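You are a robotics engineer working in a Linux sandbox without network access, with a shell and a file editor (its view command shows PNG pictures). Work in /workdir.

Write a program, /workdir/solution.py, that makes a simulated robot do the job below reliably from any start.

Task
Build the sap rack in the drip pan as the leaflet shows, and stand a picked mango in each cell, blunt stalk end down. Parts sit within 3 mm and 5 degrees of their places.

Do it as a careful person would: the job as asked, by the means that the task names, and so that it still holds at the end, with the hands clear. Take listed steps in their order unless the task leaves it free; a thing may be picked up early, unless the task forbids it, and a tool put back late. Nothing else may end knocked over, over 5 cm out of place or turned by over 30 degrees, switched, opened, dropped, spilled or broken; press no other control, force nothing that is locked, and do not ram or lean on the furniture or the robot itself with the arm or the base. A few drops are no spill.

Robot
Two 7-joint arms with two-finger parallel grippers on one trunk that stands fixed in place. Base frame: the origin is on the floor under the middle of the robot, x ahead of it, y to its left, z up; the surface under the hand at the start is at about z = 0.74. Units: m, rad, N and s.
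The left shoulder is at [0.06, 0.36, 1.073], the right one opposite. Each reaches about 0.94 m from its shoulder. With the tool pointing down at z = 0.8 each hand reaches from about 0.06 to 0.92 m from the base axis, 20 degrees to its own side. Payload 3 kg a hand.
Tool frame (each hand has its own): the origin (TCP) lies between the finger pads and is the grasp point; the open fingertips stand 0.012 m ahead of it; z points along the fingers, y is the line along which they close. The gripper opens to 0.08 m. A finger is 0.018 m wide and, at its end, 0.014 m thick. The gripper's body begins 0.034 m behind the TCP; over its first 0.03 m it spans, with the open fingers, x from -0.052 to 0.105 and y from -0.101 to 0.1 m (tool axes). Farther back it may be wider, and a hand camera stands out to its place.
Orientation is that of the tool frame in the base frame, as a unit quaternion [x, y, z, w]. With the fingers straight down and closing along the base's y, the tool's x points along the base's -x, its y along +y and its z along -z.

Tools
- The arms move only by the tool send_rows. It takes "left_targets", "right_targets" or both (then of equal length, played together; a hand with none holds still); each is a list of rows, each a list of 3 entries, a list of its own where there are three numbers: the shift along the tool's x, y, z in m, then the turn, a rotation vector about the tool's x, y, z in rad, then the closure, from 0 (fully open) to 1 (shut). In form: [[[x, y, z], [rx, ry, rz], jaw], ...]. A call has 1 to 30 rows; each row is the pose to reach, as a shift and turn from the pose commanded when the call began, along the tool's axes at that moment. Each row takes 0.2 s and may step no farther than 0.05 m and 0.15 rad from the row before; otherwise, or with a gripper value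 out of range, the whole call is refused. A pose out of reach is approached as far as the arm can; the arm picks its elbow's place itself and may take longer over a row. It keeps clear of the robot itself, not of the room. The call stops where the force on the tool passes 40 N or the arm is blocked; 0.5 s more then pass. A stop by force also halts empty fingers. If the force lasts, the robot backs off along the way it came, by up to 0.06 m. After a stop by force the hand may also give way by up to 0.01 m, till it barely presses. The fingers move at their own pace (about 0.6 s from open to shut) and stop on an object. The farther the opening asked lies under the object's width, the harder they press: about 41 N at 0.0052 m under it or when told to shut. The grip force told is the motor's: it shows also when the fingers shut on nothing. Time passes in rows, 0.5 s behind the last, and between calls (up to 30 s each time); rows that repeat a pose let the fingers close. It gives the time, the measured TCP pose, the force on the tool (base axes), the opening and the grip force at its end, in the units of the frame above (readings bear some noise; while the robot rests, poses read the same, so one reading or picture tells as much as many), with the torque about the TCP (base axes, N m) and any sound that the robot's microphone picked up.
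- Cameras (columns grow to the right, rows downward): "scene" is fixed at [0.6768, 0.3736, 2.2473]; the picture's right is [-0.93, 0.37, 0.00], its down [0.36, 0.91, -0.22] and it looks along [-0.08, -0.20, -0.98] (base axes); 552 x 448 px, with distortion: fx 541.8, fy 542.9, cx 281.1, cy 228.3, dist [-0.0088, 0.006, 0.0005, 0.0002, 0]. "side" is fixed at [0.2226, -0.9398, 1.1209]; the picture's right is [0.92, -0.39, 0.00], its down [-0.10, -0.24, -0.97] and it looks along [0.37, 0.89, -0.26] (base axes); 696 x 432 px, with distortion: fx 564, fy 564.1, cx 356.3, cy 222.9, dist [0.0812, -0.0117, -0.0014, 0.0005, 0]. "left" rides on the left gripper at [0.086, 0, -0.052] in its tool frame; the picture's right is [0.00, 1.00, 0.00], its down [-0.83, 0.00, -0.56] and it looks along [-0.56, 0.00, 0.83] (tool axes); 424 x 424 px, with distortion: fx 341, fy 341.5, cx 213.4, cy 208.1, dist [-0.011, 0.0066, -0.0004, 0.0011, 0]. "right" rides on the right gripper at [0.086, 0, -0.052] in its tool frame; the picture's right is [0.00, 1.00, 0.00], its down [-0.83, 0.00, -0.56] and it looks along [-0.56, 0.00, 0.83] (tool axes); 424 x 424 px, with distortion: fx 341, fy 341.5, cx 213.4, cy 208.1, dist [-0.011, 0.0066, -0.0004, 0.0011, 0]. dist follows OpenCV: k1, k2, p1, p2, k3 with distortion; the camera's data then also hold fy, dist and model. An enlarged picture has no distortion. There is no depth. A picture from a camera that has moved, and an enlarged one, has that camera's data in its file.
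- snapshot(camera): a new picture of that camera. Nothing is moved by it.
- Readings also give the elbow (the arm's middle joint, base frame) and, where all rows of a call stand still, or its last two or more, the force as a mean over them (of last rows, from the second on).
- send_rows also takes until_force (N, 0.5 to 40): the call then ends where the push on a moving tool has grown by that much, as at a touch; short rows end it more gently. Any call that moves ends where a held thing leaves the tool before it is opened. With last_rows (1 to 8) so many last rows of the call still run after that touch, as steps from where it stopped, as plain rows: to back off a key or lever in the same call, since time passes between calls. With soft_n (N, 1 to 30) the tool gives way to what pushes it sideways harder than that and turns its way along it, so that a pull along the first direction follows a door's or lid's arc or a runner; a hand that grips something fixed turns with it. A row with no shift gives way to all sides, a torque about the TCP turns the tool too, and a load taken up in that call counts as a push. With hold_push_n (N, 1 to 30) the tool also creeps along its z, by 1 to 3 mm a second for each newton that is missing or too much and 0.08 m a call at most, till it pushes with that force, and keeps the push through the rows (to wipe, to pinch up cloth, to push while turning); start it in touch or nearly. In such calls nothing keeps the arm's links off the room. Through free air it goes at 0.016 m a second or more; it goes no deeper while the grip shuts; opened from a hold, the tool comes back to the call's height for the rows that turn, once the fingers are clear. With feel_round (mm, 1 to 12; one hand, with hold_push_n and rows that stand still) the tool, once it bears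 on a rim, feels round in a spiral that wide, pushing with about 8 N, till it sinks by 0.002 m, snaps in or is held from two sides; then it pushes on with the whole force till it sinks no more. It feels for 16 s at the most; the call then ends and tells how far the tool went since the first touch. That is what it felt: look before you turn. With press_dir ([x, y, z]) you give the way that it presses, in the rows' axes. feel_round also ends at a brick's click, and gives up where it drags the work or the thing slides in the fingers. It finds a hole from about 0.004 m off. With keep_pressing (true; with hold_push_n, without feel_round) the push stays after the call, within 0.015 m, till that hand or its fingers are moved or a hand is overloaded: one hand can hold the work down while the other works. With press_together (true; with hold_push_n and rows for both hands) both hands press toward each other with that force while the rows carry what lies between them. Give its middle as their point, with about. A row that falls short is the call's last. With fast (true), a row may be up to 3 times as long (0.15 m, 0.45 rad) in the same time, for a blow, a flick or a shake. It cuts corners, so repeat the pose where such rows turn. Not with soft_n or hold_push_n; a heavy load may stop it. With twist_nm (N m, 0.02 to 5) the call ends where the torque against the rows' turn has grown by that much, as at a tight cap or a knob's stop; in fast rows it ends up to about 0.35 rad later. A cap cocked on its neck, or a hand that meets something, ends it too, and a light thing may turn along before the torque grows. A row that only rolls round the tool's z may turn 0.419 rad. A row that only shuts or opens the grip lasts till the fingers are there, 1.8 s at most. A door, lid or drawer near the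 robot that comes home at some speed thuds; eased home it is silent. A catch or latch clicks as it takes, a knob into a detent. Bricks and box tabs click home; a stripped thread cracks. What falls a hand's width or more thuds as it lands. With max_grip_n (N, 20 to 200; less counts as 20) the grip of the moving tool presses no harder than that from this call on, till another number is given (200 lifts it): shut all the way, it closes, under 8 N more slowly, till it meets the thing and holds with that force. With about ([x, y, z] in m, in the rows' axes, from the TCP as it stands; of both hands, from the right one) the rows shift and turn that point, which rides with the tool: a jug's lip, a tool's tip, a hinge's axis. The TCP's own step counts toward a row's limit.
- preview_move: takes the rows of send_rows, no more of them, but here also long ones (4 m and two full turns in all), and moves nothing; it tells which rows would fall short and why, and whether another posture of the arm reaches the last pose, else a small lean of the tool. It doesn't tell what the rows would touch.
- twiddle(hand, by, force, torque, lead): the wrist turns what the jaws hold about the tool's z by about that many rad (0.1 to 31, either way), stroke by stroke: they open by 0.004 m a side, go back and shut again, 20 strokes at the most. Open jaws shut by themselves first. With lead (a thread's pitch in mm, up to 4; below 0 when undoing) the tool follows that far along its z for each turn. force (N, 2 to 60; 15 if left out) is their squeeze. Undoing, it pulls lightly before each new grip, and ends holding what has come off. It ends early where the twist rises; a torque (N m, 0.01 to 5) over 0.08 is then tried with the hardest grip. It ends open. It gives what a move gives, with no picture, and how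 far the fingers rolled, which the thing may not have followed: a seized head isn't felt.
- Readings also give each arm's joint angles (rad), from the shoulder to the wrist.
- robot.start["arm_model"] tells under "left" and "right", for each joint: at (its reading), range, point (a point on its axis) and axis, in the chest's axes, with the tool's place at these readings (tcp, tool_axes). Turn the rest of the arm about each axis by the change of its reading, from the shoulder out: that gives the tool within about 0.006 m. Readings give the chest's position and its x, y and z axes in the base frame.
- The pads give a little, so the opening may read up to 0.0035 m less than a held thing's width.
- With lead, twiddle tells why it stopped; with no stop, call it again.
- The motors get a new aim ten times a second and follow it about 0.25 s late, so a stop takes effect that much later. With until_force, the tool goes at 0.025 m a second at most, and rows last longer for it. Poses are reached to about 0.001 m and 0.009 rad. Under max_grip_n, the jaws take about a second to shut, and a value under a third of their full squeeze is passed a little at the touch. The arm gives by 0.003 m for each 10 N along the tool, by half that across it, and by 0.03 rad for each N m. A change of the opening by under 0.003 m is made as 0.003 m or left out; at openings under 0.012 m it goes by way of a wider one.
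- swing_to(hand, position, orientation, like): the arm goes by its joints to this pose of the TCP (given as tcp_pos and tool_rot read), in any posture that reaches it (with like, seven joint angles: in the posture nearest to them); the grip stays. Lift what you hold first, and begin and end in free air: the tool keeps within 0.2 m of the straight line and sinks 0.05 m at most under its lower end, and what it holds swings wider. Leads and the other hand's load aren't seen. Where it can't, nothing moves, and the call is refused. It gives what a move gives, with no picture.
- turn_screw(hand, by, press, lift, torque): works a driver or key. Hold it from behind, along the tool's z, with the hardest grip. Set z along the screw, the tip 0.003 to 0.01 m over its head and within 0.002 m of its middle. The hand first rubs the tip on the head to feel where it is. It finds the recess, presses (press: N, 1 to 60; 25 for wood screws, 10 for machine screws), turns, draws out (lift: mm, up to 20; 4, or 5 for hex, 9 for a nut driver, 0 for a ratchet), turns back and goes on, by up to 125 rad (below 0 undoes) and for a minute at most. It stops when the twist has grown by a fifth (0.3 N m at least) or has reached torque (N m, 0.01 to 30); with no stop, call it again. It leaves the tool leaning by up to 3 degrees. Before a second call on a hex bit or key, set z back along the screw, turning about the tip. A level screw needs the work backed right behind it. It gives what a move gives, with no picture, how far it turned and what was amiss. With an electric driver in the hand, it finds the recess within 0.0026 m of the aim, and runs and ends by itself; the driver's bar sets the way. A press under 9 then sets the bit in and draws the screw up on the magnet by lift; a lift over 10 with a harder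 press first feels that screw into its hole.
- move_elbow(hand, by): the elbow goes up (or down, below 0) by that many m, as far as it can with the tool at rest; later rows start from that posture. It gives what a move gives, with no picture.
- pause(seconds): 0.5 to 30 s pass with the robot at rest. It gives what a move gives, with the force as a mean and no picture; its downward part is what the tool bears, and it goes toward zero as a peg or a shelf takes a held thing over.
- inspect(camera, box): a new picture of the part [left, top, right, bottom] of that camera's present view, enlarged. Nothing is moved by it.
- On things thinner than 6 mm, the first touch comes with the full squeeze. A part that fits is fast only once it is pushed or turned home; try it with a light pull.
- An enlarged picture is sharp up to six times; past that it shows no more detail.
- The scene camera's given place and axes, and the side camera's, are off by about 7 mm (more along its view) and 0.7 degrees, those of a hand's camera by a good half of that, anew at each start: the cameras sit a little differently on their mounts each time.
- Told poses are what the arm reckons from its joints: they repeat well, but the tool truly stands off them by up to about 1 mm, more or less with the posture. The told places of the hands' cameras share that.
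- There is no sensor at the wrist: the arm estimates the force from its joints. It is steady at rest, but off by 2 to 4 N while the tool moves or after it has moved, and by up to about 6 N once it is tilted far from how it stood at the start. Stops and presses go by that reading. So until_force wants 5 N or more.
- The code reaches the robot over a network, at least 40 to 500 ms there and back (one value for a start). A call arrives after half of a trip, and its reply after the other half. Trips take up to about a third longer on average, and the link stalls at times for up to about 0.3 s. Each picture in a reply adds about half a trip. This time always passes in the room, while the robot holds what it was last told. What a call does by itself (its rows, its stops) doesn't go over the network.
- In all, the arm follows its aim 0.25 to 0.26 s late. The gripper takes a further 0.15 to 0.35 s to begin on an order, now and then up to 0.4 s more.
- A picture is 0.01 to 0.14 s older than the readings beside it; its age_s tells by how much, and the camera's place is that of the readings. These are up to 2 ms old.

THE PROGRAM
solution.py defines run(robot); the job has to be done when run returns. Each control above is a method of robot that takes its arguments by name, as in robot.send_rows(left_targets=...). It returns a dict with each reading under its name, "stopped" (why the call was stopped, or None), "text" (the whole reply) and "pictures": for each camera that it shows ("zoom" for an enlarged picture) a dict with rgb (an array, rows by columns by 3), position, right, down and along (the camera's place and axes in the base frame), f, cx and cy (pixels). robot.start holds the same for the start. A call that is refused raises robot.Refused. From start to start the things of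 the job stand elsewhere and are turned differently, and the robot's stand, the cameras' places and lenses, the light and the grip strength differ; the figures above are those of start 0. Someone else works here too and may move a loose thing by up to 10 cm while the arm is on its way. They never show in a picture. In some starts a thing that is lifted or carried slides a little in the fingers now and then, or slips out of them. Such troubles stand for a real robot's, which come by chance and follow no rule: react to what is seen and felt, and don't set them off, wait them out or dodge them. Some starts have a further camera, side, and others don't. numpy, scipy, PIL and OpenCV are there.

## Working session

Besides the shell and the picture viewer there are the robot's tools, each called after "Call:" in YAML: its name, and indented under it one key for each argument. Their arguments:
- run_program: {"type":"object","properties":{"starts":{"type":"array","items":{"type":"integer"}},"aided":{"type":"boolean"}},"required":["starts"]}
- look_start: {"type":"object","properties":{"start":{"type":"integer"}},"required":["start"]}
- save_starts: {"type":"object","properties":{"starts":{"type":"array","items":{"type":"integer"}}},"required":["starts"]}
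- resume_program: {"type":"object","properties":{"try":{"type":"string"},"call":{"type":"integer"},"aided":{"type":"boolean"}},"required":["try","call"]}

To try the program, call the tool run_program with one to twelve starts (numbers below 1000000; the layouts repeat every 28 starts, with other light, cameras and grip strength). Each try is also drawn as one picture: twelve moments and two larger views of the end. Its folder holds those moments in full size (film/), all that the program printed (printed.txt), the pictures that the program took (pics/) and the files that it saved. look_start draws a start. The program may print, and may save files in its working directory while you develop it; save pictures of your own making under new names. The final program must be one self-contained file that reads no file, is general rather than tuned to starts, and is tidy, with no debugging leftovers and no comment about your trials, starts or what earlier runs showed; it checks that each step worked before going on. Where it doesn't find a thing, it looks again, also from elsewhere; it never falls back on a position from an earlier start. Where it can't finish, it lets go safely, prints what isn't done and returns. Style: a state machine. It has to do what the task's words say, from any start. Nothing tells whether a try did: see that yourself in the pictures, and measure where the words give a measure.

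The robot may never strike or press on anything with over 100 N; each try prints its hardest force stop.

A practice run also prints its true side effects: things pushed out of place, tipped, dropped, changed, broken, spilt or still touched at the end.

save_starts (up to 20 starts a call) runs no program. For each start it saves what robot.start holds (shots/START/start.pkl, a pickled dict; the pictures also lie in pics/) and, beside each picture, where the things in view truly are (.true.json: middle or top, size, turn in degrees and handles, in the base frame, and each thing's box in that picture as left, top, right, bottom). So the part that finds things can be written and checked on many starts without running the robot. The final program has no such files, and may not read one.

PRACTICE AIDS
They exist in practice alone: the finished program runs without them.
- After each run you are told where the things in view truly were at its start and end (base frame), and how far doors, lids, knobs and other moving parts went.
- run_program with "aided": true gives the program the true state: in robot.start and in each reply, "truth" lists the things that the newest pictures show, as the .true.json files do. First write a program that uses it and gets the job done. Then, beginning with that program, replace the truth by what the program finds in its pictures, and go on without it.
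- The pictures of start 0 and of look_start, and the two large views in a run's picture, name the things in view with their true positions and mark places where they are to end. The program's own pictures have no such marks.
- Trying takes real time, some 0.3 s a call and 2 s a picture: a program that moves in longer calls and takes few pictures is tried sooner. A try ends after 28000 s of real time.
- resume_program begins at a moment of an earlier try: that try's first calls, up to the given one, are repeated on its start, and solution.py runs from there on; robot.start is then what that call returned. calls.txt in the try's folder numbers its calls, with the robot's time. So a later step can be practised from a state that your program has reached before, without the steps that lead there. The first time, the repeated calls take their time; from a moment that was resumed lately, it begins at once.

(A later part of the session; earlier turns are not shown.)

```bash
cd /workdir && cat src/a_head.py && sed -n 1,260p src/e_room.py
```

```text
"""Build the sap rack in the drip pan and stand a mango in each cell, stalk end down.

The hand cameras measure everything by fitting edge models of the parts to their
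pictures. A state machine (Job) takes the parts in the leaflet's order: end plates,
bearer rods, side rails, dividers, mangoes.

Lengths are in metres, except in the drawings of the parts, which are in millimetres.
A pose is a 4 x 4 matrix.
"""
from contextlib import suppress
from copy import copy
from dataclasses import dataclass, replace
from enum import Enum, auto
from functools import cache
from itertools import product

import cv2
import numpy as np
from scipy.interpolate import CubicSpline
from scipy.optimize import linear_sum_assignment
from scipy.spatial.transform import Rotation

MM = 1e-3
DEG = np.pi / 180
TABLE = 0.74
UP = np.array([0.0, 0.0, 1.0])


# ---------------------------------------------------------------- poses

def pose(rotation=np.eye(3), position=(0, 0, 0)):
    result = np.eye(4)
    result[:3, :3], result[:3, 3] = rotation, position
    return result


def shift(x=0.0, y=0.0, z=0.0):
    return pose(position=(x, y, z))


def turn(x=0.0, y=0.0, z=0.0):
    return pose(Rotation.from_rotvec([x, y, z]).as_matrix())


def level(x, y, z, yaw):
    return shift(x, y, z) @ turn(z=yaw)


def spun(frame, angle):
    """The pose turned about the vertical through its origin."""
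    return pose((turn(z=angle) @ frame)[:3, :3], frame[:3, 3])


def inverse(frame):
    return pose(frame[:3, :3].T, -frame[:3, :3].T @ frame[:3, 3])


def from_vector(vector):
    """The pose of a shift and a rotation vector."""
    return shift(*vector[:3]) @ turn(*vector[3:])


def to_vector(frame):
    return np.r_[frame[:3, 3], Rotation.from_matrix(frame[:3, :3]).as_rotvec()]


def gap(first, second):
    """Distance and angle between two poses."""
    vector = to_vector(inverse(first) @ second)
    return np.linalg.norm(vector[:3]), np.linalg.norm(vector[3:])


def apply(frame, points):
    return np.asarray(points) @ frame[:3, :3].T + frame[:3, 3]


def heading(frame):
    return np.arctan2(frame[1, 0], frame[0, 0])


def unit(vectors):
    return vectors / np.maximum(np.linalg.norm(vectors, axis=-1, keepdims=True), 1e-12)


def ramp(values, zero, one):
    return np.clip((values - zero) / (one - zero), 0, 1)


def grid(*axes):
    return np.array(list(product(*axes)), float)


def span(half, step):
    return np.arange(-round(half / step), round(half / step) + 1) * step


POINT_DOWN = turn(y=np.pi)


# ---------------------------------------------------------------- planning

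HOVER = 0.13
TOUCH = 8           # N
HALVES = (0, np.pi)
MEETING_PLACE = shift(0.48, 0, TABLE + 0.32)
AWKWARD = 7.0       # costs of plans
NO_WAY = 50.0


@dataclass
class Grip:
    """The tool's pose in a thing's frame, the width between the fingers (0: shut), and their play round it."""
    frame: np.ndarray
    width: float
    play: float
    cost: float = 0.0
    askew: np.ndarray = None    # the pose in which the fingers come down, if closing them turns the thing

    def on(self, body, height=0.0):
        """The tool's pose on the thing, or drawn up so far from it without scraping a flat part's sides."""
        if self.askew is not None:
            return shift(z=height) @ body.pose @ self.askew
        tool = body.pose @ self.frame
        return shift(*height * unit(UP - tool[2, 1] * tool[:3, 1])) @ tool


@dataclass
class Goal:
    """Where a thing is to go: a pose on a base (None: the table), and which seat of the rack that is."""
    base: Body
    frame: np.ndarray
    seat: int = None
    cost: float = 0.0

    @property
    def pose(self):
        return self.frame if self.base is None else self.base.pose @ self.frame

    @property
    def resting(self):
        """The thing's pose once it has been let go."""
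        return self.pose if self.base else lying_mango(*self.frame[:2, 3], heading(self.frame), self.frame[2, 2] < 0)


@dataclass
class Plan:
    """An arm takes a thing by a grip and brings it to a goal, if it has one."""
    arm: Arm
    body: Body
    grip: Grip
    goal: Goal
    over_thing: np.ndarray      # the postures above the two ends
    over_goal: np.ndarray
    cost: float


def across_mango(x, lean, flip, under, yaw, roll):
    """The tool's pose with the fingers on both sides of a mango, and the mango's width between them."""
    frame = (shift(x * MM) @ turn(z=5 * DEG) @ turn(x=under) @ turn(z=yaw * DEG) @ turn(x=roll * DEG)
             @ shift(z=0.3 * abs(roll) * MM) @ turn(y=-lean * DEG) @ POINT_DOWN @ turn(z=flip))
    skin = apply(inverse(frame), MANGO.pieces[0][0].points)
    between = skin[(abs(skin[:, ::2] - (0, MM)) < (9 * MM, 8 * MM)).all(axis=1), 1]
    return frame @ shift(y=(between.min() + between.max()) / 2), np.ptp(between)


def mango_grip(x, lean, flip, under, yaw=0, roll=0):
    """Fingers that come down askew turn a mango half way into line. Taken near its tip, it swings or slides."""
    frame, width = across_mango(x, lean, flip, under, yaw / 2, roll)
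    askew, breadth = across_mango(x, lean, flip, under, yaw, roll)
    return Grip(frame, width, breadth - width + 12 * MM, (x / 15) ** 4 / 2 + (yaw / 14) ** 2 + abs(roll) / 6, askew)


def mango_grips(slanted):
    if slanted:
        ways = [mango_grip(*way) for way in product(
            (0, -16, -26), (-20, 0, 20, 38, 48), HALVES, HALVES, span(33, 11), (0, -10, 10, -18, 18))]
        return [way for way in ways if way.width + way.play < Arm.WIDE + 2 * MM]
    stances = ((48, np.pi), (38, np.pi), (26, np.pi), (10, np.pi), (20, 0), (5, 0))
    return [replace(mango_grip(x, lean, flip, under), cost=cost)
            for (x, cost), (lean, flip), under in product(((-15, 0), (-19, 1.5)), stances, HALVES)]


def rod_grips(slanted):
    """The higher grips are for a rod that lies on the table."""
    return [Grip(shift(x * MM) @ turn(y=lean * DEG) @ shift(z=height) @ POINT_DOWN @ turn(z=flip),
                 ROD.thickness, 10 * MM, abs(lean) / 8 + abs(x) / 15 + (height - ROD.grip_height) / MM)
            for x, lean, height, flip in product(span(80 * slanted, 40), span(24, 12),
                                                 (ROD.grip_height, 6.6 * MM), HALVES)]


def face_grips(kind, slanted):
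    stances = [(0, 0), (0, 12), (0, 24)]
    if slanted:
        stances += [(x, lean) for x in (20, 44) for lean in (12, 24, 36, 48, 60)]
    return [Grip(shift(side * x * MM, 0, kind.grip_height) @ turn(y=side * lean * DEG) @ POINT_DOWN @ turn(z=flip),
                 kind.thickness, 10 * MM, min(lean / 8, 2 + lean / 24))
            for (x, lean), side, flip in product(stances, (-1, 1), HALVES) if lean or side > 0]


@cache
def grips(kind, slanted=False):
    """The ways to hold a sort of thing with only the fingers meeting it. Slanted grips are for awkward places."""
    ways = mango_grips(slanted) if kind is MANGO else rod_grips(slanted) if kind is ROD else face_grips(kind, slanted)
    hand = np.array([row for row in hand_balls(0, 1) if row[2] < -0.03])
    return [way for way in ways
            if distances(apply(way.frame, hand[:, :3]), hand[:, 3], kind.slabs, floor=-1) > -0.5 * MM]


def headlong(kind):
    """The frame on a flat part's upper edge that is upright when the part stands on its head."""
    return shift(z=kind.corners[:, 2].max()) @ turn(y=np.pi)


def foot_grips(kind):
    """The ways to take a flat part that stands on its head."""
    return [replace(way, frame=headlong(kind) @ way.frame) for way in grips(kind, slanted=True)]


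def righting_grips(body):
    """The ways to take a low part that leans on something: upright fingers stand it on its edge as they close."""
    kind = body.kind
    foot = np.eye(4) if body.pose[2, 2] > 0 else headlong(kind)
    lean = np.arctan2(*(body.pose @ foot)[2, 1:3])
    if kind is PLATE or not 10 * DEG < abs(lean) < 55 * DEG:
        return []
    overhang = kind.corners[:, 2].max() * np.sin(lean)
    astride = foot @ turn(x=-lean) @ shift(y=-overhang / 2)
    stances = [shift(side * x * MM, 0, 15 * MM) @ POINT_DOWN @ turn(z=flip)
               for x, side, flip in product((52, 88, 110) if kind is RAIL else (42, 20), (-1, 1), HALVES)]
    return [Grip(foot @ tool, kind.thickness, abs(overhang) + 12 * MM, 1.0, astride @ tool) for tool in stances]


@cache
def edge_grips(kind):
    """The ways to take a part that lies flat, off its middle and with the fingertips short of its lower face.

    An end plate is too wide for the hand, so one finger's corner goes into a deep slot.
    """
    if kind is PLATE:
        stances = [(17 + 3.7 * np.cos(2 * lean * DEG) * np.sign(lean), lean, 3.7 * abs(np.sin(2 * lean * DEG)))
                   for lean in (45, -45, 32, -32)]
    elif kind is RAIL:
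        stances = [(x, lean, 4.2) for x in (52, 88, 35, 110) for lean in (20, 0)]
    else:
        stances = [(49, 20, 4.2), (40, 0, 4.2), (29, 20, 4.2), (20, 0, 4.2)]
    width = (35 if kind is PLATE else 36) * MM
    return [Grip(turn(z=face) @ shift(side * x * MM, (2.5 - depth) * MM, width / 2) @ turn(x=-90 * DEG)
                 @ turn(y=side * lean * DEG) @ shift(-np.sign(side * lean) * 9 * MM, 0, 12.2 * MM) @ POINT_DOWN
                 @ turn(z=flip), width, 10 * MM, rank / 2)
            for (rank, (x, lean, depth)), side, face, flip in product(enumerate(stances), (-1, 1), HALVES, HALVES)]


def presses(body):
    """The ways to set the shut fingertips on a part that lies about flat."""
    return [Grip(inverse(body.pose) @ shift(*body.middle + x * MM * body.pose[:3, 0] + 16 * MM * UP) @ turn(z=yaw * DEG)
                 @ turn(y=lean * DEG) @ POINT_DOWN, 0, 0, (abs(x) + abs(lean)) / 15)
            for x, yaw, lean in product((0, -42, 42), range(0, 360, 30), (0, -20, 20))]


def hemmed_in(kind, seat, free):
    """Whether a seat is an empty cell between two mangoes, while only these seats are free."""
    taken = set(range(len(kind.seats))) - set(free)
    return kind is MANGO and seat in free and {seat - 1, seat + 1} <= taken


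class Room:
    """The things on the table, and the ways of the arms among them."""

    def __init__(self, arms, bodies=()):
        self.arms, self.bodies = arms, list(bodies)

    def all(self, kind):
        return [body for body in self.bodies if body.kind is kind]

    @property
    def pan(self):
        return self.all(PAN)[0]

    def add(self, body):
        self.bodies.append(body)
        if body.base:
            body.base.riders.append(body)

    def forget(self, body):
        body.rebase(None)
        self.bodies.remove(body)

    def missing(self, kind):
        return len(self.all(kind)) < len(kind.seats)

    def is_new(self, body):
        """Whether it is not just a known thing seen once more."""
        return all(np.linalg.norm(body.middle - other.middle) > 0.015 for other in self.all(body.kind))

    def loose(self, kind):
        return [body for body in self.all(kind) if body.seat is None]

    def free_seats(self, kind):
        taken = [body.seat for body in self.all(kind)]
        return [seat for seat in range(len(kind.seats)) if seat not in taken]

    def steps_left(self):
        return [kind for kind in LEAFLET_ORDER if self.free_seats(kind)]

    def locked(self, kind):
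        """Whether parts of a later step are in, so that those of this kind can no longer be moved."""
        return any(body.seat is not None for later in LEAFLET_ORDER[LEAFLET_ORDER.index(kind) + 1:-1]
                   for body in self.all(later))

    def seat_goals(self, kind, seats):
        """The ways round that a thing can sit. A mango set across the one diagonal of its cell slumps.

        Between two mangoes the fingers can't get all the way down, so there it is let go a little higher.
        """
        free = self.free_seats(kind)
        return [Goal(self.pan, shift(z=rise * MM) @ spun(kind.seats[seat], angle * DEG), seat,
                     cost + 5 * ramp(abs(angle % 180 - 135), 48, 10))
                for seat in seats for angle in range(0, 360, 15 if kind is MANGO else 180)
                for rise, cost in (((24, 0), (36, 3)) if hemmed_in(kind, seat, free) else ((0, 0),))]

    def store_of(self, kind):
        return next(body for body in self.bodies if kind in dict(STORES.get(body.kind, ())))

    def empty_slots(self, kind, *leaving):
        """The frames in its store that could take a part of this kind."""
        store = self.store_of(kind)
        slabs = self.slabs(store, *leaving)
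        return [frame for meant, frame in STORES[store.kind] if (meant is ROD) == (kind is ROD)
                and distances(apply(store.pose @ frame, kind.balls[:, :3]), 0, slabs) > 6 * MM]

    def slabs(self, *without):
        """The bulk of what is on the table, leaving out these bodies."""
        return [piece for body in self.bodies if body.base not in self.arms and body not in without
                for piece in body.slabs]

    def clearance(self, body):
        """How far the middle of a thing is from all else on the table."""
        return distances(body.middle[None], 0, self.slabs(body), floor=0)

    def obstacles(self, arm):
        """The same with the other arm's load."""
        return self.slabs() + [piece for body in arm.other.riders for piece in body.slabs]

    def rate(self, arm, tools, openings, slabs):
        """The cost of coming straight down to each tool pose (inf: no way), and the posture above it."""
        tools, shut = np.array(tools), hand_balls(0, arm.side)
        balls = shut + np.multiply.outer(openings, hand_balls(1, arm.side) - shut)
        centres = np.einsum("nij,nkj->nki", tools[:, :3, :3], balls[..., :3]) + tools[:, None, :3, 3]
        wrists = tools[:, :3, 3] - 0.21 * tools[:, :3, 2]
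        usable = np.linalg.norm(wrists - arm.shoulder, axis=1) < 0.83
        room = np.full(len(tools), 0.02)
        for rise in (0, 0.012, 0.025, 0.04, 0.06):
            room[usable] = np.minimum(room[usable], distances(centres[usable] + rise * UP, shut[:, 3], slabs))
            usable &= room > 0.5 * MM
        costs, postures = np.full(len(tools), np.inf), np.zeros((len(tools), 7))
        if usable.any():
            low, low_cost = arm.chain.solve(tools[usable])
            high, high_cost = arm.chain.follow(shift(z=HOVER) @ tools[usable], low)
            apart = np.min([distances(*arm.links(low), slabs),
```

```bash
cd /workdir && sed -n 260,523p src/e_room.py
```

```text
            apart = np.min([distances(*arm.links(low), slabs),
                            distances(*arm.balls(low, arm.WIDE), arm.other.parked, floor=0),
                            distances(*arm.balls(high, arm.WIDE), arm.other.parked)], axis=0)
            costs[usable] = (np.maximum(low_cost, high_cost) + arm.reluctance(high)
                             + 6 * ramp(room[usable], 6 * MM, 0) ** 2
                             + np.where(apart > 0.01, 4 * ramp(apart, 0.05, 0.01), np.inf))
            postures[usable] = high
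        return costs, postures

    def plan(self, body, goals, ways=None):
        """The easiest way to bring the thing to one of the goals, or None."""
        if not goals:
            return None
        slabs, best = self.slabs(body), None
        held = isinstance(body.base, Arm)
        if held:
            ways = [Grip(inverse(body.frame), body.base.opening, 10 * MM)]
        ways = ways or grips(body.kind, slanted=goals[0].seat is None)
        for arm in [body.base] if held else self.arms:
            costs, over_thing = np.zeros(1), [None]
            if not held:
                costs, over_thing = self.rate(arm, [way.on(body) for way in ways],
                                              [way.width + way.play for way in ways], slabs)
            costs += [way.cost for way in ways]
            pairs = [(i, goal) for i in np.argsort(costs)[:16] if np.isfinite(costs[i]) for goal in goals]
            if not pairs:
                continue
            totals, over_goal = self.rate(arm, [goal.pose @ ways[i].frame for i, goal in pairs],
                                          [ways[i].width + 7 * MM for i, _ in pairs], slabs)
            totals += [costs[i] + goal.cost for i, goal in pairs]
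            k = totals.argmin()
            if totals[k] < (best.cost if best else np.inf):
                i, goal = pairs[k]
                best = Plan(arm, body, ways[i], goal, over_thing[i], over_goal[k], totals[k])
        return best

    def foreseen(self, kind, filled=()):
        """The room once the steps before this kind's are done and these of its seats are filled."""
        later = Room(self.arms, [b for b in self.bodies if b.kind not in LEAFLET_ORDER or b.seat is not None])
        for earlier in LEAFLET_ORDER[:LEAFLET_ORDER.index(kind)]:
            later.bodies += [Body(earlier, earlier.seats[seat], self.pan) for seat in self.free_seats(earlier)]
        later.bodies += [Body(kind, kind.seats[seat], self.pan) for seat in filled]
        return later

    def cost_to_seat(self, body, seats, filled=()):
        plan = self.foreseen(body.kind, filled).plan(body, self.seat_goals(body.kind, seats))
        return plan.cost if plan else NO_WAY

    def next_move(self, kind):
        """Plan to fill the next seat from one end of the rack, with a thing that the later seats can spare."""
        loose, free = self.loose(kind), self.free_seats(kind)
        first = ([body for body in loose if body.base in self.arms]
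                 or [body for body in loose if body.base is self.pan] or loose)
        orders, options = [free, free[::-1]][:len(free)], []
        gapless = [seats for seats in orders
                   if not any(hemmed_in(kind, seat, seats[i:]) for i, seat in enumerate(seats))]
        for seats in gapless or orders:
            plans = [self.plan(body, self.seat_goals(kind, seats[:1])) if body in first else None for body in loose]
            costs = [[plan.cost if plan else NO_WAY * (1 if body in first else 10)
                      for body, plan in zip(loose, plans)]]
            costs += [[min(self.cost_to_seat(body, [seats[i]], seats[:i]), 2 * AWKWARD) for body in loose]
                      for i in range(1, len(loose))]
            rows, columns = linear_sum_assignment(costs)
            options.append((np.array(costs)[rows, columns].sum(), loose[columns[0]], plans[columns[0]], seats[:1]))
        _, body, plan, seats = min(options, key=lambda option: option[0])
        if plan is None:
            return next(filter(None, (self.detour(other, seats) for other in [body] + first)), None)
        return plan.cost > AWKWARD and self.detour(body, seats, plan.cost) or plan

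    def free_spots(self, body):
        """Places on the table with room for a thing; the best come first."""
        back = self.all(LEAFLET)[0].pose[0, 3]
        spots = grid(back - np.arange(0.16, 0.5, 0.08), self.pan.pose[1, 3] + span(0.48, 0.08), [TABLE + 0.05])
        room = distances(spots[:, None], 0, self.slabs(body), floor=0)
        merit = np.minimum(room, 0.14) - 0.1 * np.linalg.norm(spots - body.pose[:3, 3], axis=1)
        return spots[[i for i in np.argsort(-merit) if room[i] > 0.09][:15], :2]

    def spare_places(self, body):
        """The empty slots of its store or, for a mango, free spots on the table."""
        if body.kind is not MANGO:
            return [Goal(self.store_of(body.kind), spun(frame, angle))
                    for frame, angle in product(self.empty_slots(body.kind, body), HALVES)]
        attitude = turn(x=np.pi * (body.pose[2, 2] < 0))
        if body.base in self.arms:      # the hand stays upright, however the mango has turned in it
            tool = inverse(body.frame)
            lean = np.clip(np.arcsin(tool[0, 2]), -20 * DEG, 20 * DEG)
            attitude = shift(tool[0, 3]) @ turn(y=-lean) @ POINT_DOWN @ turn(z=np.pi * (tool[0, 0] > 0)) @ body.frame
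        return [Goal(None, lying_mango(x, y, np.arctan2(y - arm.shoulder[1], x), False) @ attitude)
                for x, y in self.free_spots(body) for arm in self.arms]

    def detour(self, body, seats, least=NO_WAY):
        """Plan to put a thing down at a place from where it gets to one of the seats at less than this cost."""
        best = None
        for goal in self.spare_places(body):
            plan = self.plan(body, [goal])
            onward = plan and self.cost_to_seat(Body(body.kind, goal.resting), seats)
            if plan and plan.cost + onward < least:
                best, least = plan, plan.cost + onward
                if onward < AWKWARD / 2:
                    break
        return best

    def rescue(self, body):
        """Plan to bring a fallen part to its seat or its store; failing that, to get it off the table at all."""
        due = self.free_seats(body.kind) if body.kind is self.steps_left()[0] else []
        seats = self.seat_goals(body.kind, due)
        plan = (self.plan(body, seats) or self.plan(body, self.spare_places(body))
                or self.plan(body, seats, grips(body.kind, slanted=True)))
        if plan or body.kind is ROD:
            return plan
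        return self.pick_up(body, self.slabs(body)) or self.drag_clear(body)

    def pick_up(self, body, slabs):
        """Plan to take a flat part in a way that only serves to pass it to the other hand."""
        ways, plans = edge_grips(body.kind) + foot_grips(body.kind) + righting_grips(body), []
        for arm in self.arms:
            costs, postures = self.rate(arm, [way.on(body, 2.5 * MM) for way in ways],
                                        [way.width + way.play for way in ways], slabs)
            plans += [Plan(arm, body, way, None, posture, None, cost + way.cost)
                      for way, posture, cost in zip(ways, postures, costs) if np.isfinite(cost)]
        return min(plans, key=lambda plan: plan.cost, default=None)

    def drag_clear(self, body):
        """Plan to draw a part that lies about flat to a place where the fingers can get at its edges."""
        normal = body.pose[:3, 1] * np.sign(body.pose[2, 1])
        if normal[2] < np.cos(40 * DEG):
            return None
        foot = (*body.middle[:2], body.corners[:, 2].min() + body.kind.thickness / 2)
        flat = shift(*foot) @ turn(*np.cross(normal, UP)) @ shift(*-body.middle) @ body.pose
        slabs, centres, goals = self.slabs(body), apply(body.pose, body.kind.balls[:, :3]), []
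        for length, bearing in product((0.03, 0.06, 0.09), np.arange(0, 360, 30) * DEG):
            way = length * np.array([np.cos(bearing), np.sin(bearing), 0])
            room = distances(centres + np.linspace(0 * way, way, 20)[:, None], 0, slabs, floor=0)
            onward = (room.min() > min(room[0], 4 * MM) - 2 * MM
                      and self.pick_up(Body(body.kind, shift(*way) @ flat), slabs))
            if onward:
                goals.append(Goal(None, shift(*way) @ body.pose, cost=onward.cost + 20 * length))
        return self.plan(body, goals, presses(body))

    def second_grip(self, body):
        """The best grip for the free hand on a held part, clear of the hand that holds it."""
        giver, ways = body.base, grips(body.kind, slanted=True)
        held, free = hand_balls(giver.opening + 0.01, giver.side), hand_balls(0.025, -giver.side)
        rooms = np.array([min(clearance((apply(body.frame @ way.frame @ shift(z=-back), free[:, :3]), free[:, 3]),
                                        (held[:, :3], held[:, 3])) for back in (0, 0.02, 0.05)) for way in ways])
        costs = [way.cost for way in ways] + 8 * ramp(rooms, 0.02, 0.005) + np.where(rooms > 0.005, 0, np.inf)
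        if not np.isfinite(costs.min()):
            raise Setback(f"the other hand has no room to take the {body.kind.name}")
        return ways[costs.argmin()]

    def meet(self, body, grip):
        """Bring a held part into free air, and the other hand up to it, ready to take it by this grip."""
        giver, taker = body.base, body.base.other
        places = np.array([MEETING_PLACE @ turn(z=yaw) @ turn(y=pitch) @ turn(x=roll) for yaw, pitch, roll
                           in grid(range(0, 360, 30), (-30, 0, 30), (-75, -45, -15, 15, 45, 75)) * DEG])
        costs, postures = 0, []
        for arm, tools in ((giver, places @ inverse(body.frame)), (taker, places @ grip.frame)):
            near, near_cost = arm.chain.solve(tools)
            far, far_cost = arm.chain.follow(tools @ shift(z=-HOVER), near)
            crossed = ramp(arm.side * (tools @ shift(z=-2 * HOVER))[:, 1, 3], 0.12, 0)
            costs = costs + np.maximum(near_cost, far_cost) + arm.reluctance(far) + 2 * AWKWARD * crossed
            postures.append(np.stack([near, far], axis=1))
        for i in [i for i in np.argsort(costs) if np.isfinite(costs[i])]:
            giving, taking = postures[0][i, :1], postures[1][i]
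            balls = giver.balls(giving, giver.opening, giver.load()), taker.balls(taking, taker.opening)
            if min(*clearance(balls[0], taker.links(taking)), *clearance(balls[1], giver.links(giving)),
                   *distances(*balls[0], self.slabs()), *distances(*balls[1], self.slabs())) > 0.05:
                self.travel(giver, giving[0])
                self.travel(taker, taking[1])
                return
        raise Setback(f"the hands can't meet to pass the {body.kind.name}")

    def route(self, arm, posture):
        """The postures by which the arm gets to this one, over whatever stands in the way.

        An empty hand's way may cross the other arm: with no stop there, the robot itself goes round it.
        """
        slabs, load, chain = self.obstacles(arm), arm.load(), arm.chain
        other = arm.other.balls(arm.other.joints[None], arm.other.opening)

        def room(start, end):
            centres, radii = arm.balls(np.linspace(start, end, 40), arm.opening, load)
            return min(distances(centres, radii, slabs).min(), clearance((centres, radii), other).min() if load else 1)

        ends = np.array([arm.joints, posture])
        least = min(0.034, *(room(end, end) for end in ends)) - 4 * MM
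        for wanted, (rise, back) in product((0.06, least) if load else (least,),
                                            ((0, 0), (0.06, 0), (0.12, 0.04), (0.2, 0.1), (0.3, 0.2))):
            up, over = ends if not rise else np.clip(
                chain.follow(shift(-back, 0, rise) @ chain.forward(ends)[0], ends)[0],
                chain.low + 0.15, chain.high - 0.15)
            legs = [(ends[0], up, least), (up, over, wanted), (over, posture, least)]
            legs = [(a, b, needed) for a, b, needed in legs if abs(b - a).max() > 0.02]
            if all(room(a, b) > needed for a, b, needed in legs):
                stops = [stop for a, b, _ in legs for stop in np.linspace(a, b, int(abs(b - a).max() / 1.5) + 2)[1:]]
                return [stop for stop in stops[:-1]
                        if load or clearance(arm.balls(stop[None], arm.opening), other).min() > 0.03] + stops[-1:]
        raise NoWay(f"the {arm.name} arm has no clear way")

    def travel(self, arm, posture):
        try:
            for stop in self.route(arm, posture):
                arm.swing(stop)
        except Setback:
            arm.grudges.append((posture, 2 * AWKWARD))
            raise

    def visit(self, arm, tools, costs=0.0, reserved=()):
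        """Take the arm to the easiest of the tool poses. Gives whether any could be reached."""
        postures, strain = arm.chain.solve(np.array(tools))
        balls, other = arm.balls(postures, arm.opening, arm.load()), arm.other.bulk(arm.other.joints)
        room = distances(*balls, self.obstacles(arm) + other + list(reserved))
        passing = np.min([distances(*arm.balls(between, arm.opening), other)
                          for between in np.linspace(arm.joints, postures, 9)[1:-1]], axis=0)
        costs = (costs + strain + 0.2 * abs(postures - arm.joints).max(axis=1) + 6 * ramp(passing, 0.02, -0.06)
                 + np.where(room > 0.03, 2 * ramp(room, 0.08, 0.03), np.inf))
        for _ in range(3):
            best = (costs + arm.reluctance(postures)).argmin()
            if not np.isfinite(costs[best]):
                break
            try:
                self.travel(arm, postures[best])
                return True
            except NoWay:
                costs[best] = np.inf
        return False

    def watch(self, holder, point):
        """Bring the other camera to where it sees the holder's load from the side, down to this point."""
        arm, tools, costs = holder.other, [], []
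        lowered = holder.chain.follow((shift(z=-HOVER) @ holder.pose)[None], holder.joints[None])[0][0]
        centres, radii = holder.links(np.array([holder.joints, lowered]))
        for bearing, dip, roll in product(range(0, 360, 15), (15, 30, 45), range(0, 360, 90)):
            camera = turn(z=bearing * DEG) @ turn(x=-(90 + dip) * DEG) @ turn(z=roll * DEG)
            squareness = abs(camera[:3, 2] @ holder.pose[:3, 1])
            tool = arm.aim(camera @ inverse(arm.mount), point + HOVER / 3 * UP, 0.38)
            sight = np.linspace(point + HOVER / 2 * UP, (tool @ arm.mount)[:3, 3], 8)
            if squareness > 0.45 and (np.linalg.norm(sight[:, None, None] - centres, axis=-1) > radii + 0.04).all():
                tools.append(tool)
                costs.append(8 * (1 - squareness))
        arm.set_opening(arm.WIDE)
        return bool(tools) and self.visit(arm, tools, np.array(costs), holder.bulk(lowered))

    def overlook(self, arm, body, side=0):
        """Bring the camera over a long thing, or to one side of it, so that it lies across the picture."""
        tools, costs = [], []
        for roll, lean in product((-120, -90, -60, 60, 90, 120), (30, 20, 10) if side else (0,)):
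            sway = -side * lean * DEG - np.sign(roll) * 28 * DEG * abs(side)
            rotation = turn(z=heading(body.pose)) @ turn(x=sway) @ turn(z=roll * DEG) @ POINT_DOWN
            tools.append(arm.aim(rotation, body.pose[:3, 3] + 0.06 * UP, 0.34 if side else 0.3))
            costs.append(abs(side) * (abs(roll) == 90) - lean / 10)
        return self.visit(arm, tools, np.array(costs))

    def park(self, arm):
        """Take the arm to its rest. If it finds no way, the hand first goes a part of it in a straight line."""
        way = (arm.chain.forward(arm.rest[None])[0][0] - arm.pose)[:3, 3]
        if np.linalg.norm(way) > 0.01:
            try:
                self.travel(arm, arm.rest)
            except NoWay:
                arm.line(shift(*0.4 * way) @ arm.pose, 0.01, until_force=2 * TOUCH)
                self.travel(arm, arm.rest)
```

Call:
resume_program:
  try: "066_start225"
  call: 304

```text
start 225: the program ran to its end; ended at 1144 s after 379 calls; force stops 0; side effects: none; picture: runs/070_start225/film.png
truly, at the start (base frame, m): drip pan middle [0.602, -0.063, 0.753], turned -98.0 degrees; end plate middle [0.513, -0.416, 0.795], turned -19.0 degrees; end plate middle [0.499, -0.455, 0.795], turned -19.0 degrees; cell divider middle [0.554, -0.297, 0.766], turned -19.0 degrees; cell divider middle [0.54, -0.336, 0.766], turned -19.0 degrees; cell divider middle [0.526, -0.376, 0.766], turned -19.0 degrees; bearer rod middle [0.688, 0.311, 0.761], turned -74.0 degrees; side rail middle [0.769, 0.334, 0.766], turned -74.0 degrees; bearer rod middle [0.728, 0.323, 0.761], turned -74.0 degrees; side rail middle [0.81, 0.345, 0.766], turned -74.0 degrees; picked mango middle [0.77, -0.259, 0.763], turned 3.0 degrees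; picked mango middle [0.711, -0.374, 0.763], turned -5.0 degrees; picked mango middle [0.691, -0.48, 0.763], turned -13.0 degrees; picked mango middle [0.773, -0.113, 0.763], turned -59.0 degrees; plate stand middle [0.526, -0.376, 0.75], turned -109.0 degrees; rail rest middle [0.749, 0.329, 0.751], turned -74.0 degrees
truly, at the end (base frame, m): drip pan middle [0.602, -0.063, 0.753], turned -98.0 degrees; end plate middle [0.621, 0.074, 0.792], turned 172.0 degrees; end plate middle [0.583, -0.2, 0.792], turned -8.0 degrees; cell divider middle [0.602, -0.062, 0.822], turned -8.0 degrees; cell divider middle [0.592, -0.131, 0.822], turned -8.0 degrees; cell divider middle [0.611, 0.006, 0.822], turned -8.0 degrees; bearer rod middle [0.584, -0.061, 0.784], turned -98.0 degrees; side rail middle [0.636, -0.067, 0.822], turned -98.0 degrees; bearer rod middle [0.619, -0.066, 0.784], turned -98.0 degrees; side rail middle [0.567, -0.058, 0.821], turned 82.0 degrees; picked mango middle [0.593, -0.169, 0.841], turned 138.0 degrees; picked mango middle [0.599, -0.098, 0.84], turned -25.0 degrees; picked mango middle [0.609, -0.028, 0.84], turned -39.0 degrees; picked mango middle [0.616, 0.035, 0.838], turned 94.0 degrees
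The rack is built and the mangoes stand in it.
```

```bash
cd /workdir; cat runs/070_start225/printed.txt; cut -c1-220 runs/070_start225/debug.txt | head -90; sed -n 300,340p runs/070_start225/calls.txt | cut -c1-200
```

```text
The rack is built and the mangoes stand in it.
[0] == survey cpu 1s real 0s
[1] left at [693.4  69.2 980.4] F [ 0.9 -0.5 -1.1] w 0.0795 g 0.0
[11] right at [ 300.6 -580.  1180.1] F [-0.3  0.1  0.2] w 0.0799 g 0.0
[19] == take_stock cpu 2s real 9s
[19] fit1 drip pan share 0.87 moved [-0.69  0.17 -0.14  0.08  0.08  0.09] at [601.2  -63.6  740.13] 82.4
[19] fit2 drip pan share 0.45 moved [-0.22  0.28  0.11  0.08  0.04  0.09] at [600.35 -69.07 740.37] 82.4
[19] fit3 drip pan share 0.48 moved [-0.99  0.2   0.17  0.08  0.04  0.01] at [601.93 -57.95 740.44] 82.3
[19] fit4 plate stand share 0.50 moved [-0.46  0.27  0.11  0.03 -0.   -0.04] at [ 525.41 -375.07  740.54] -18.9
[19] fit5 leaflet share 0.97 moved [ 0.8   1.62  0.01  0.   -0.    0.08] at [872.76 -40.44 740.1 ] -95.2
[20] right at [ 366.  -104.6 1204.1] F [ 0.7 -0.4  0.4] w 0.0799 g 0.1
[26] fit6 drip pan share 0.88 moved [ 0.64 -0.39 -0.38  0.15  0.05 -0.07] at [601.67 -63.02 739.75] 82.3
[26] fit7 drip pan share 0.25 moved [ 0.72 -0.13 -0.24  0.19 -0.03 -0.07] at [600.63 -68.85 739.89] 82.3
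[26] fit8 drip pan share 0.41 moved [-0.38 -0.25 -0.53  0.14 -0.06 -0.08] at [602.19 -58.06 739.6 ] 82.3
[26] fit9 end plate share 0.85 moved [-0.02  0.39 -1.24  0.11 -0.03  0.01] at [ 583.26 -200.18  743.71] 172.4
[26] fit10 end plate share 0.85 moved [-0.04  0.29 -0.74  0.1  -0.    0.03] at [ 583.29 -200.07  744.21] 172.4
[26] fit11 end plate share 0.86 moved [-0.    0.01 -0.02  0.   -0.    0.  ] at [ 583.26 -200.19  743.69] 172.4
[26] fit12 end plate share 0.89 moved [-0.19 -0.85 -0.2  -0.51  0.05  0.14] at [620.37  74.57 744.34] 172.5
[26] fit13 end plate share 0.91 moved [-0.12 -0.23 -0.2  -0.13  0.03  0.1 ] at [620.22  73.96 744.34] 172.4
[26] fit14 end plate share 0.91 moved [ 0.   -0.07 -0.01 -0.04  0.   -0.01] at [620.38  74.64 744.33] 172.5
[26] fit15 side rail share 0.88 moved [ 0.35 -0.14 -0.73 -0.22 -0.16 -0.03] at [636.27 -67.22 802.91] 82.3
[26] fit16 side rail share 0.90 moved [ 0.28 -0.08 -0.61 -0.13 -0.16 -0.03] at [636.2  -67.28 803.02] 82.3
[26] fit17 side rail share 0.90 moved [ 0.   -0.   -0.02 -0.01  0.    0.  ] at [636.27 -67.22 802.89] 82.3
[26] fit18 cell divider share 0.81 moved [-0.1  -0.51  0.   -0.81  0.    0.01] at [ 525.15 -375.89  748.54] -18.9
[26] fit19 cell divider share 0.85 moved [ 0.01  0.31  0.02  0.52 -0.01  0.05] at [ 539.5  -334.69  748.6 ] -18.8
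[26] fit20 cell divider share 0.00 moved [ 0.05 -0.02 -0.    0.15 -0.   -0.  ] at [ 553.06 -295.6   748.59] -18.9
[26] fit21 cell divider share 0.00 moved [ 0.04 -0.03 -0.    0.18 -0.    0.  ] at [ 553.09 -295.64  748.59] -18.9
[26] fit22 cell divider share 0.10 moved [ 0.1  -0.07 -0.    0.59  0.   -0.05] at [ 513.22 -280.92  748.74] -18.9
[26] fit23 side rail share 0.00 moved [-0.27  1.23 -1.86 -0.75 -0.24 -0.06] at [566.44 -58.47 802.  ] 82.3
[26] fit24 side rail share 0.00 moved [-0.2   0.27 -0.44 -0.    0.15  0.12] at [566.15 -58.63 801.56] 82.4
[26] fit25 side rail share 0.00 moved [-0.02 -0.09 -0.17  0.16 -0.03  0.36] at [565.72 -73.24 783.72] 82.7
[26] fit26 mango share 0.34 moved [-0.72 -0.01  0.01  0.   -0.   -0.44] at [ 706.68 -484.24  763.44] 159.6
[26] fit27 mango share 0.57 moved [ 0.62 -0.96 -0.01  0.   -0.02 -4.39] at [ 693.09 -484.69  763.58] 164.4
[26] fit28 mango share 0.64 moved [ 0.05  0.51 -0.12  0.    0.13  0.73] at [ 690.19 -479.53  763.38] -14.0
[26] fit29 mango share 0.38 moved [-1.19 -0.18  0.01 -0.   -0.01  1.47] at [ 688.9  -479.53  763.37] -16.2
[26] fit30 mango share 0.35 moved [-0.08  0.18 -0.02  0.   -0.04  0.2 ] at [ 724.04 -376.19  763.47] 170.2
[26] fit31 mango share 0.51 moved [-0.52  0.05 -0.01 -0.    0.    1.58] at [ 720.52 -376.    763.45] 173.7
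[26] fit32 mango share 0.82 moved [ 1.67 -1.86 -0.1  -0.    0.14 -0.47] at [ 709.52 -373.99  763.58] -5.2
[26] fit33 mango share 0.37 moved [-0.7  -0.83  0.   -0.    0.02  2.84] at [ 707.46 -371.06  763.42] -12.9
[26] fit34 mango share 0.43 moved [ 1.44 -0.02  0.    0.   -0.02 -0.82] at [ 773.19 -111.82  763.66] 124.5
[26] fit35 mango share 0.47 moved [ 0.55  0.66  0.   -0.   -0.   -0.03] at [ 774.3  -116.2   763.56] 120.0
[26] fit36 mango share 0.68 moved [-0.71 -1.56 -0.12 -0.    0.09 -0.31] at [ 772.3  -113.19  763.31] -60.3
[26] fit37 mango share 0.36 moved [-0.06  0.76 -0.   -0.   -0.    1.78] at [ 769.31 -113.33  763.49] -61.8
[26] fit38 mango share 0.77 moved [-1.37  0.3   0.24 -0.    0.05 -1.  ] at [ 769.6  -259.8   763.59] 3.1
[26] fit39 mango share 0.44 moved [-0.18  1.34  0.02  0.   -0.11 -1.31] at [ 771.04 -269.35  763.46] 10.7
[26] fit40 mango share 0.35 moved [ 1.29  0.52 -0.01  0.   -0.01 -0.3 ] at [ 769.89 -260.83  763.63] -165.6
[26] fit41 mango share 0.38 moved [-0.23  0.41 -0.   -0.    0.02 -1.91] at [ 775.2  -259.57  763.48] -174.0
[28] left at [ 299.9  580.  1180. ] F [-0.1  0.3  0.3] w 0.0795 g 0.1
[33] fit42 side rail share 0.00 moved [-0.03 -0.02 -0.01 -0.02  0.02 -0.08] at [768.97 333.59 747.83] -74.5
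[33] fit43 side rail share 0.00 moved [-0.04 -0.01 -0.01 -0.03  0.02 -0.08] at [768.94 333.62 747.82] -74.6
[33] fit44 side rail share 0.00 moved [-0.24 -0.03 -0.01  0.03  0.02 -0.05] at [755.8  376.86 747.9 ] -74.5
[33] fit45 side rail share 0.00 moved [ 0.11  0.   -0.   -0.1  -0.01 -0.05] at [809.48 344.76 747.97] -74.5
[33] fit46 side rail share 0.00 moved [ 0.09 -0.   -0.   -0.07 -0.01 -0.03] at [809.5  344.67 747.97] -74.5
[33] fit47 side rail share 0.00 moved [-0.67  0.04 -0.   -0.23 -0.02  0.02] at [796.21 388.58 748.03] -74.4
[33] fit48 side rail share 0.82 moved [ 0.2  -1.93 -0.33 -8.65  0.    0.1 ] at [692.72  59.12 740.56] 95.1
[33] fit49 side rail share 0.13 moved [ 1.5   2.67 -0.46  4.    0.35  1.66] at [724.98  76.78 737.43] -80.9
[33] fit50 side rail share 0.19 moved [ 0.5   2.11 -1.    4.78 -0.17 -0.3 ] at [678.56  49.89 789.67] 100.1
[33] fit51 side rail share 0.16 moved [-1.05 -0.45 -1.1  -3.07  0.04 -0.09] at [672.4   63.44 811.39] 85.1
[36] right at [ 300.2 -580.  1180.3] F [ 1.   0.  -0.1] w 0.0799 g 0.0
[40] fit52 cell divider share 0.93 moved [ 0.57 -0.65 -0.08  0.02 -0.04 -0.58] at [ 498.55 -455.35  748.43] -19.5
[40] fit53 cell divider share 0.00 moved [-0.34 -0.03  0.   -0.06 -0.    0.  ] at [ 511.48 -414.73  748.53] -18.9
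[40] fit54 cell divider share 0.00 moved [-0.34 -0.03  0.   -0.06 -0.    0.  ] at [ 511.15 -414.66  748.53] -18.9
[40] fit55 cell divider share 0.01 moved [-0.56 -0.07  0.    0.23 -0.   -0.04] at [ 485.33 -405.54  748.58] -18.9
[40] fit56 cell divider share 0.00 moved [ 0.18  0.01 -0.01 -0.   -0.   -0.  ] at [ 552.8  -295.66  748.57] -18.9
[40] fit57 cell divider share 0.00 moved [ 0.13  0.01 -0.01  0.01 -0.   -0.  ] at [ 552.92 -295.69  748.56] -18.9
[40] fit58 cell divider share 0.04 moved [-0.    0.18  0.   -0.78  0.    0.01] at [ 526.32 -287.52  748.68] -18.9
[40] fit59 cell divider share 0.87 moved [-0.34  3.65 -0.33 11.3   0.24  0.38] at [ 498.53 -455.6   748.15] 160.5
[40] fit60 cell divider share 0.17 moved [-0.18  2.88 -1.19  7.88  1.21  0.61] at [ 505.72 -425.4   787.37] -15.5
[40]    drip pan None [601.67 -63.02 739.75] 82.3 up 1.0
[40]    plate stand None [ 525.41 -375.07  740.54] -18.9 up 1.0
[40]    end plate 0 [ 583.3  -199.78  744.96] 172.3 up 1.0
[40]    end plate 1 [620.07  73.76 744.54] 172.3 up 1.0
[40]    cell divider None [ 525.15 -375.89  748.54] -18.9 up 1.0
[40]    cell divider None [ 539.5  -334.69  748.6 ] -18.8 up 1.0
[40]    rail rest None [748.79 327.93 739.77] -74.4 up 1.0
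[40]    bearer rod 0 [618.67 -65.24 783.69] 82.3 up 1.0
[40]    bearer rod 1 [584.97 -60.71 783.8 ] 82.3 up 1.0
[40]    side rail 0 [636.08 -67.55 803.63] 82.3 up 1.0
[40]    leaflet None [872.76 -40.44 740.1 ] -95.2 up 1.0
[40]    mango None [ 690.19 -479.53  763.38] -14.0 up 1.0
[40]    mango None [ 709.52 -373.99  763.58] -5.2 up 1.0
[40]    mango None [ 772.3  -113.19  763.31] -60.3 up 1.0
[40]    mango None [ 769.6  -259.8   763.59] 3.1 up 1.0
[40]    side rail None [692.72  59.12 741.87] 95.1 up 0.7
[40]    cell divider None [ 498.55 -455.35  748.43] -19.5 up 1.0
[40] == choose cpu 45s real 65s
[40] NOTE rescue left side rail cost 1.2
[40] == approach cpu 45s real 65s
[42] left at [ 299.8  579.7 1179.7] F [ 1.6  0.2 -0.6] w 0.0425 g 0.0
[45] fit61 side rail share 0.81 moved [-0.43 -1.07 -0.21  0.22 -0.25  0.05] at [693.35  58.75 740.96] 94.9
[47] fit62 side rail share 0.99 moved [-0.99  0.76  0.04  0.08 -0.06 -0.16] at [692.93  57.71 741.53] 94.8
300 474.8 s send_rows
301 476.6 s swing_to
302 478.1 s send_rows
303 480.3 s send_rows
304 482.1 s send_rows
305 483.2 s send_rows
306 486.1 s swing_to
307 486.4 s inspect
308 488.9 s swing_to
309 489.1 s inspect
310 491.0 s swing_to
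311 491.2 s inspect
312 493.9 s swing_to
313 494.2 s inspect
314 496.9 s swing_to
315 498.0 s send_rows
316 500.0 s swing_to
317 500.2 s inspect
318 502.8 s swing_to
319 503.0 s inspect
320 504.8 s swing_to
321 505.0 s inspect
322 507.7 s swing_to
323 507.9 s inspect
324 511.5 s send_rows
325 514.3 s swing_to
326 517.0 s swing_to
327 517.2 s inspect
328 520.0 s swing_to
329 522.4 s swing_to
330 522.6 s inspect
331 531.2 s swing_to
332 532.4 s send_rows
333 535.0 s swing_to
334 535.2 s inspect
335 537.8 s swing_to
336 540.2 s swing_to
337 540.4 s inspect
338 563.5 s swing_to
339 565.6 s swing_to
340 566.7 s send_rows
```

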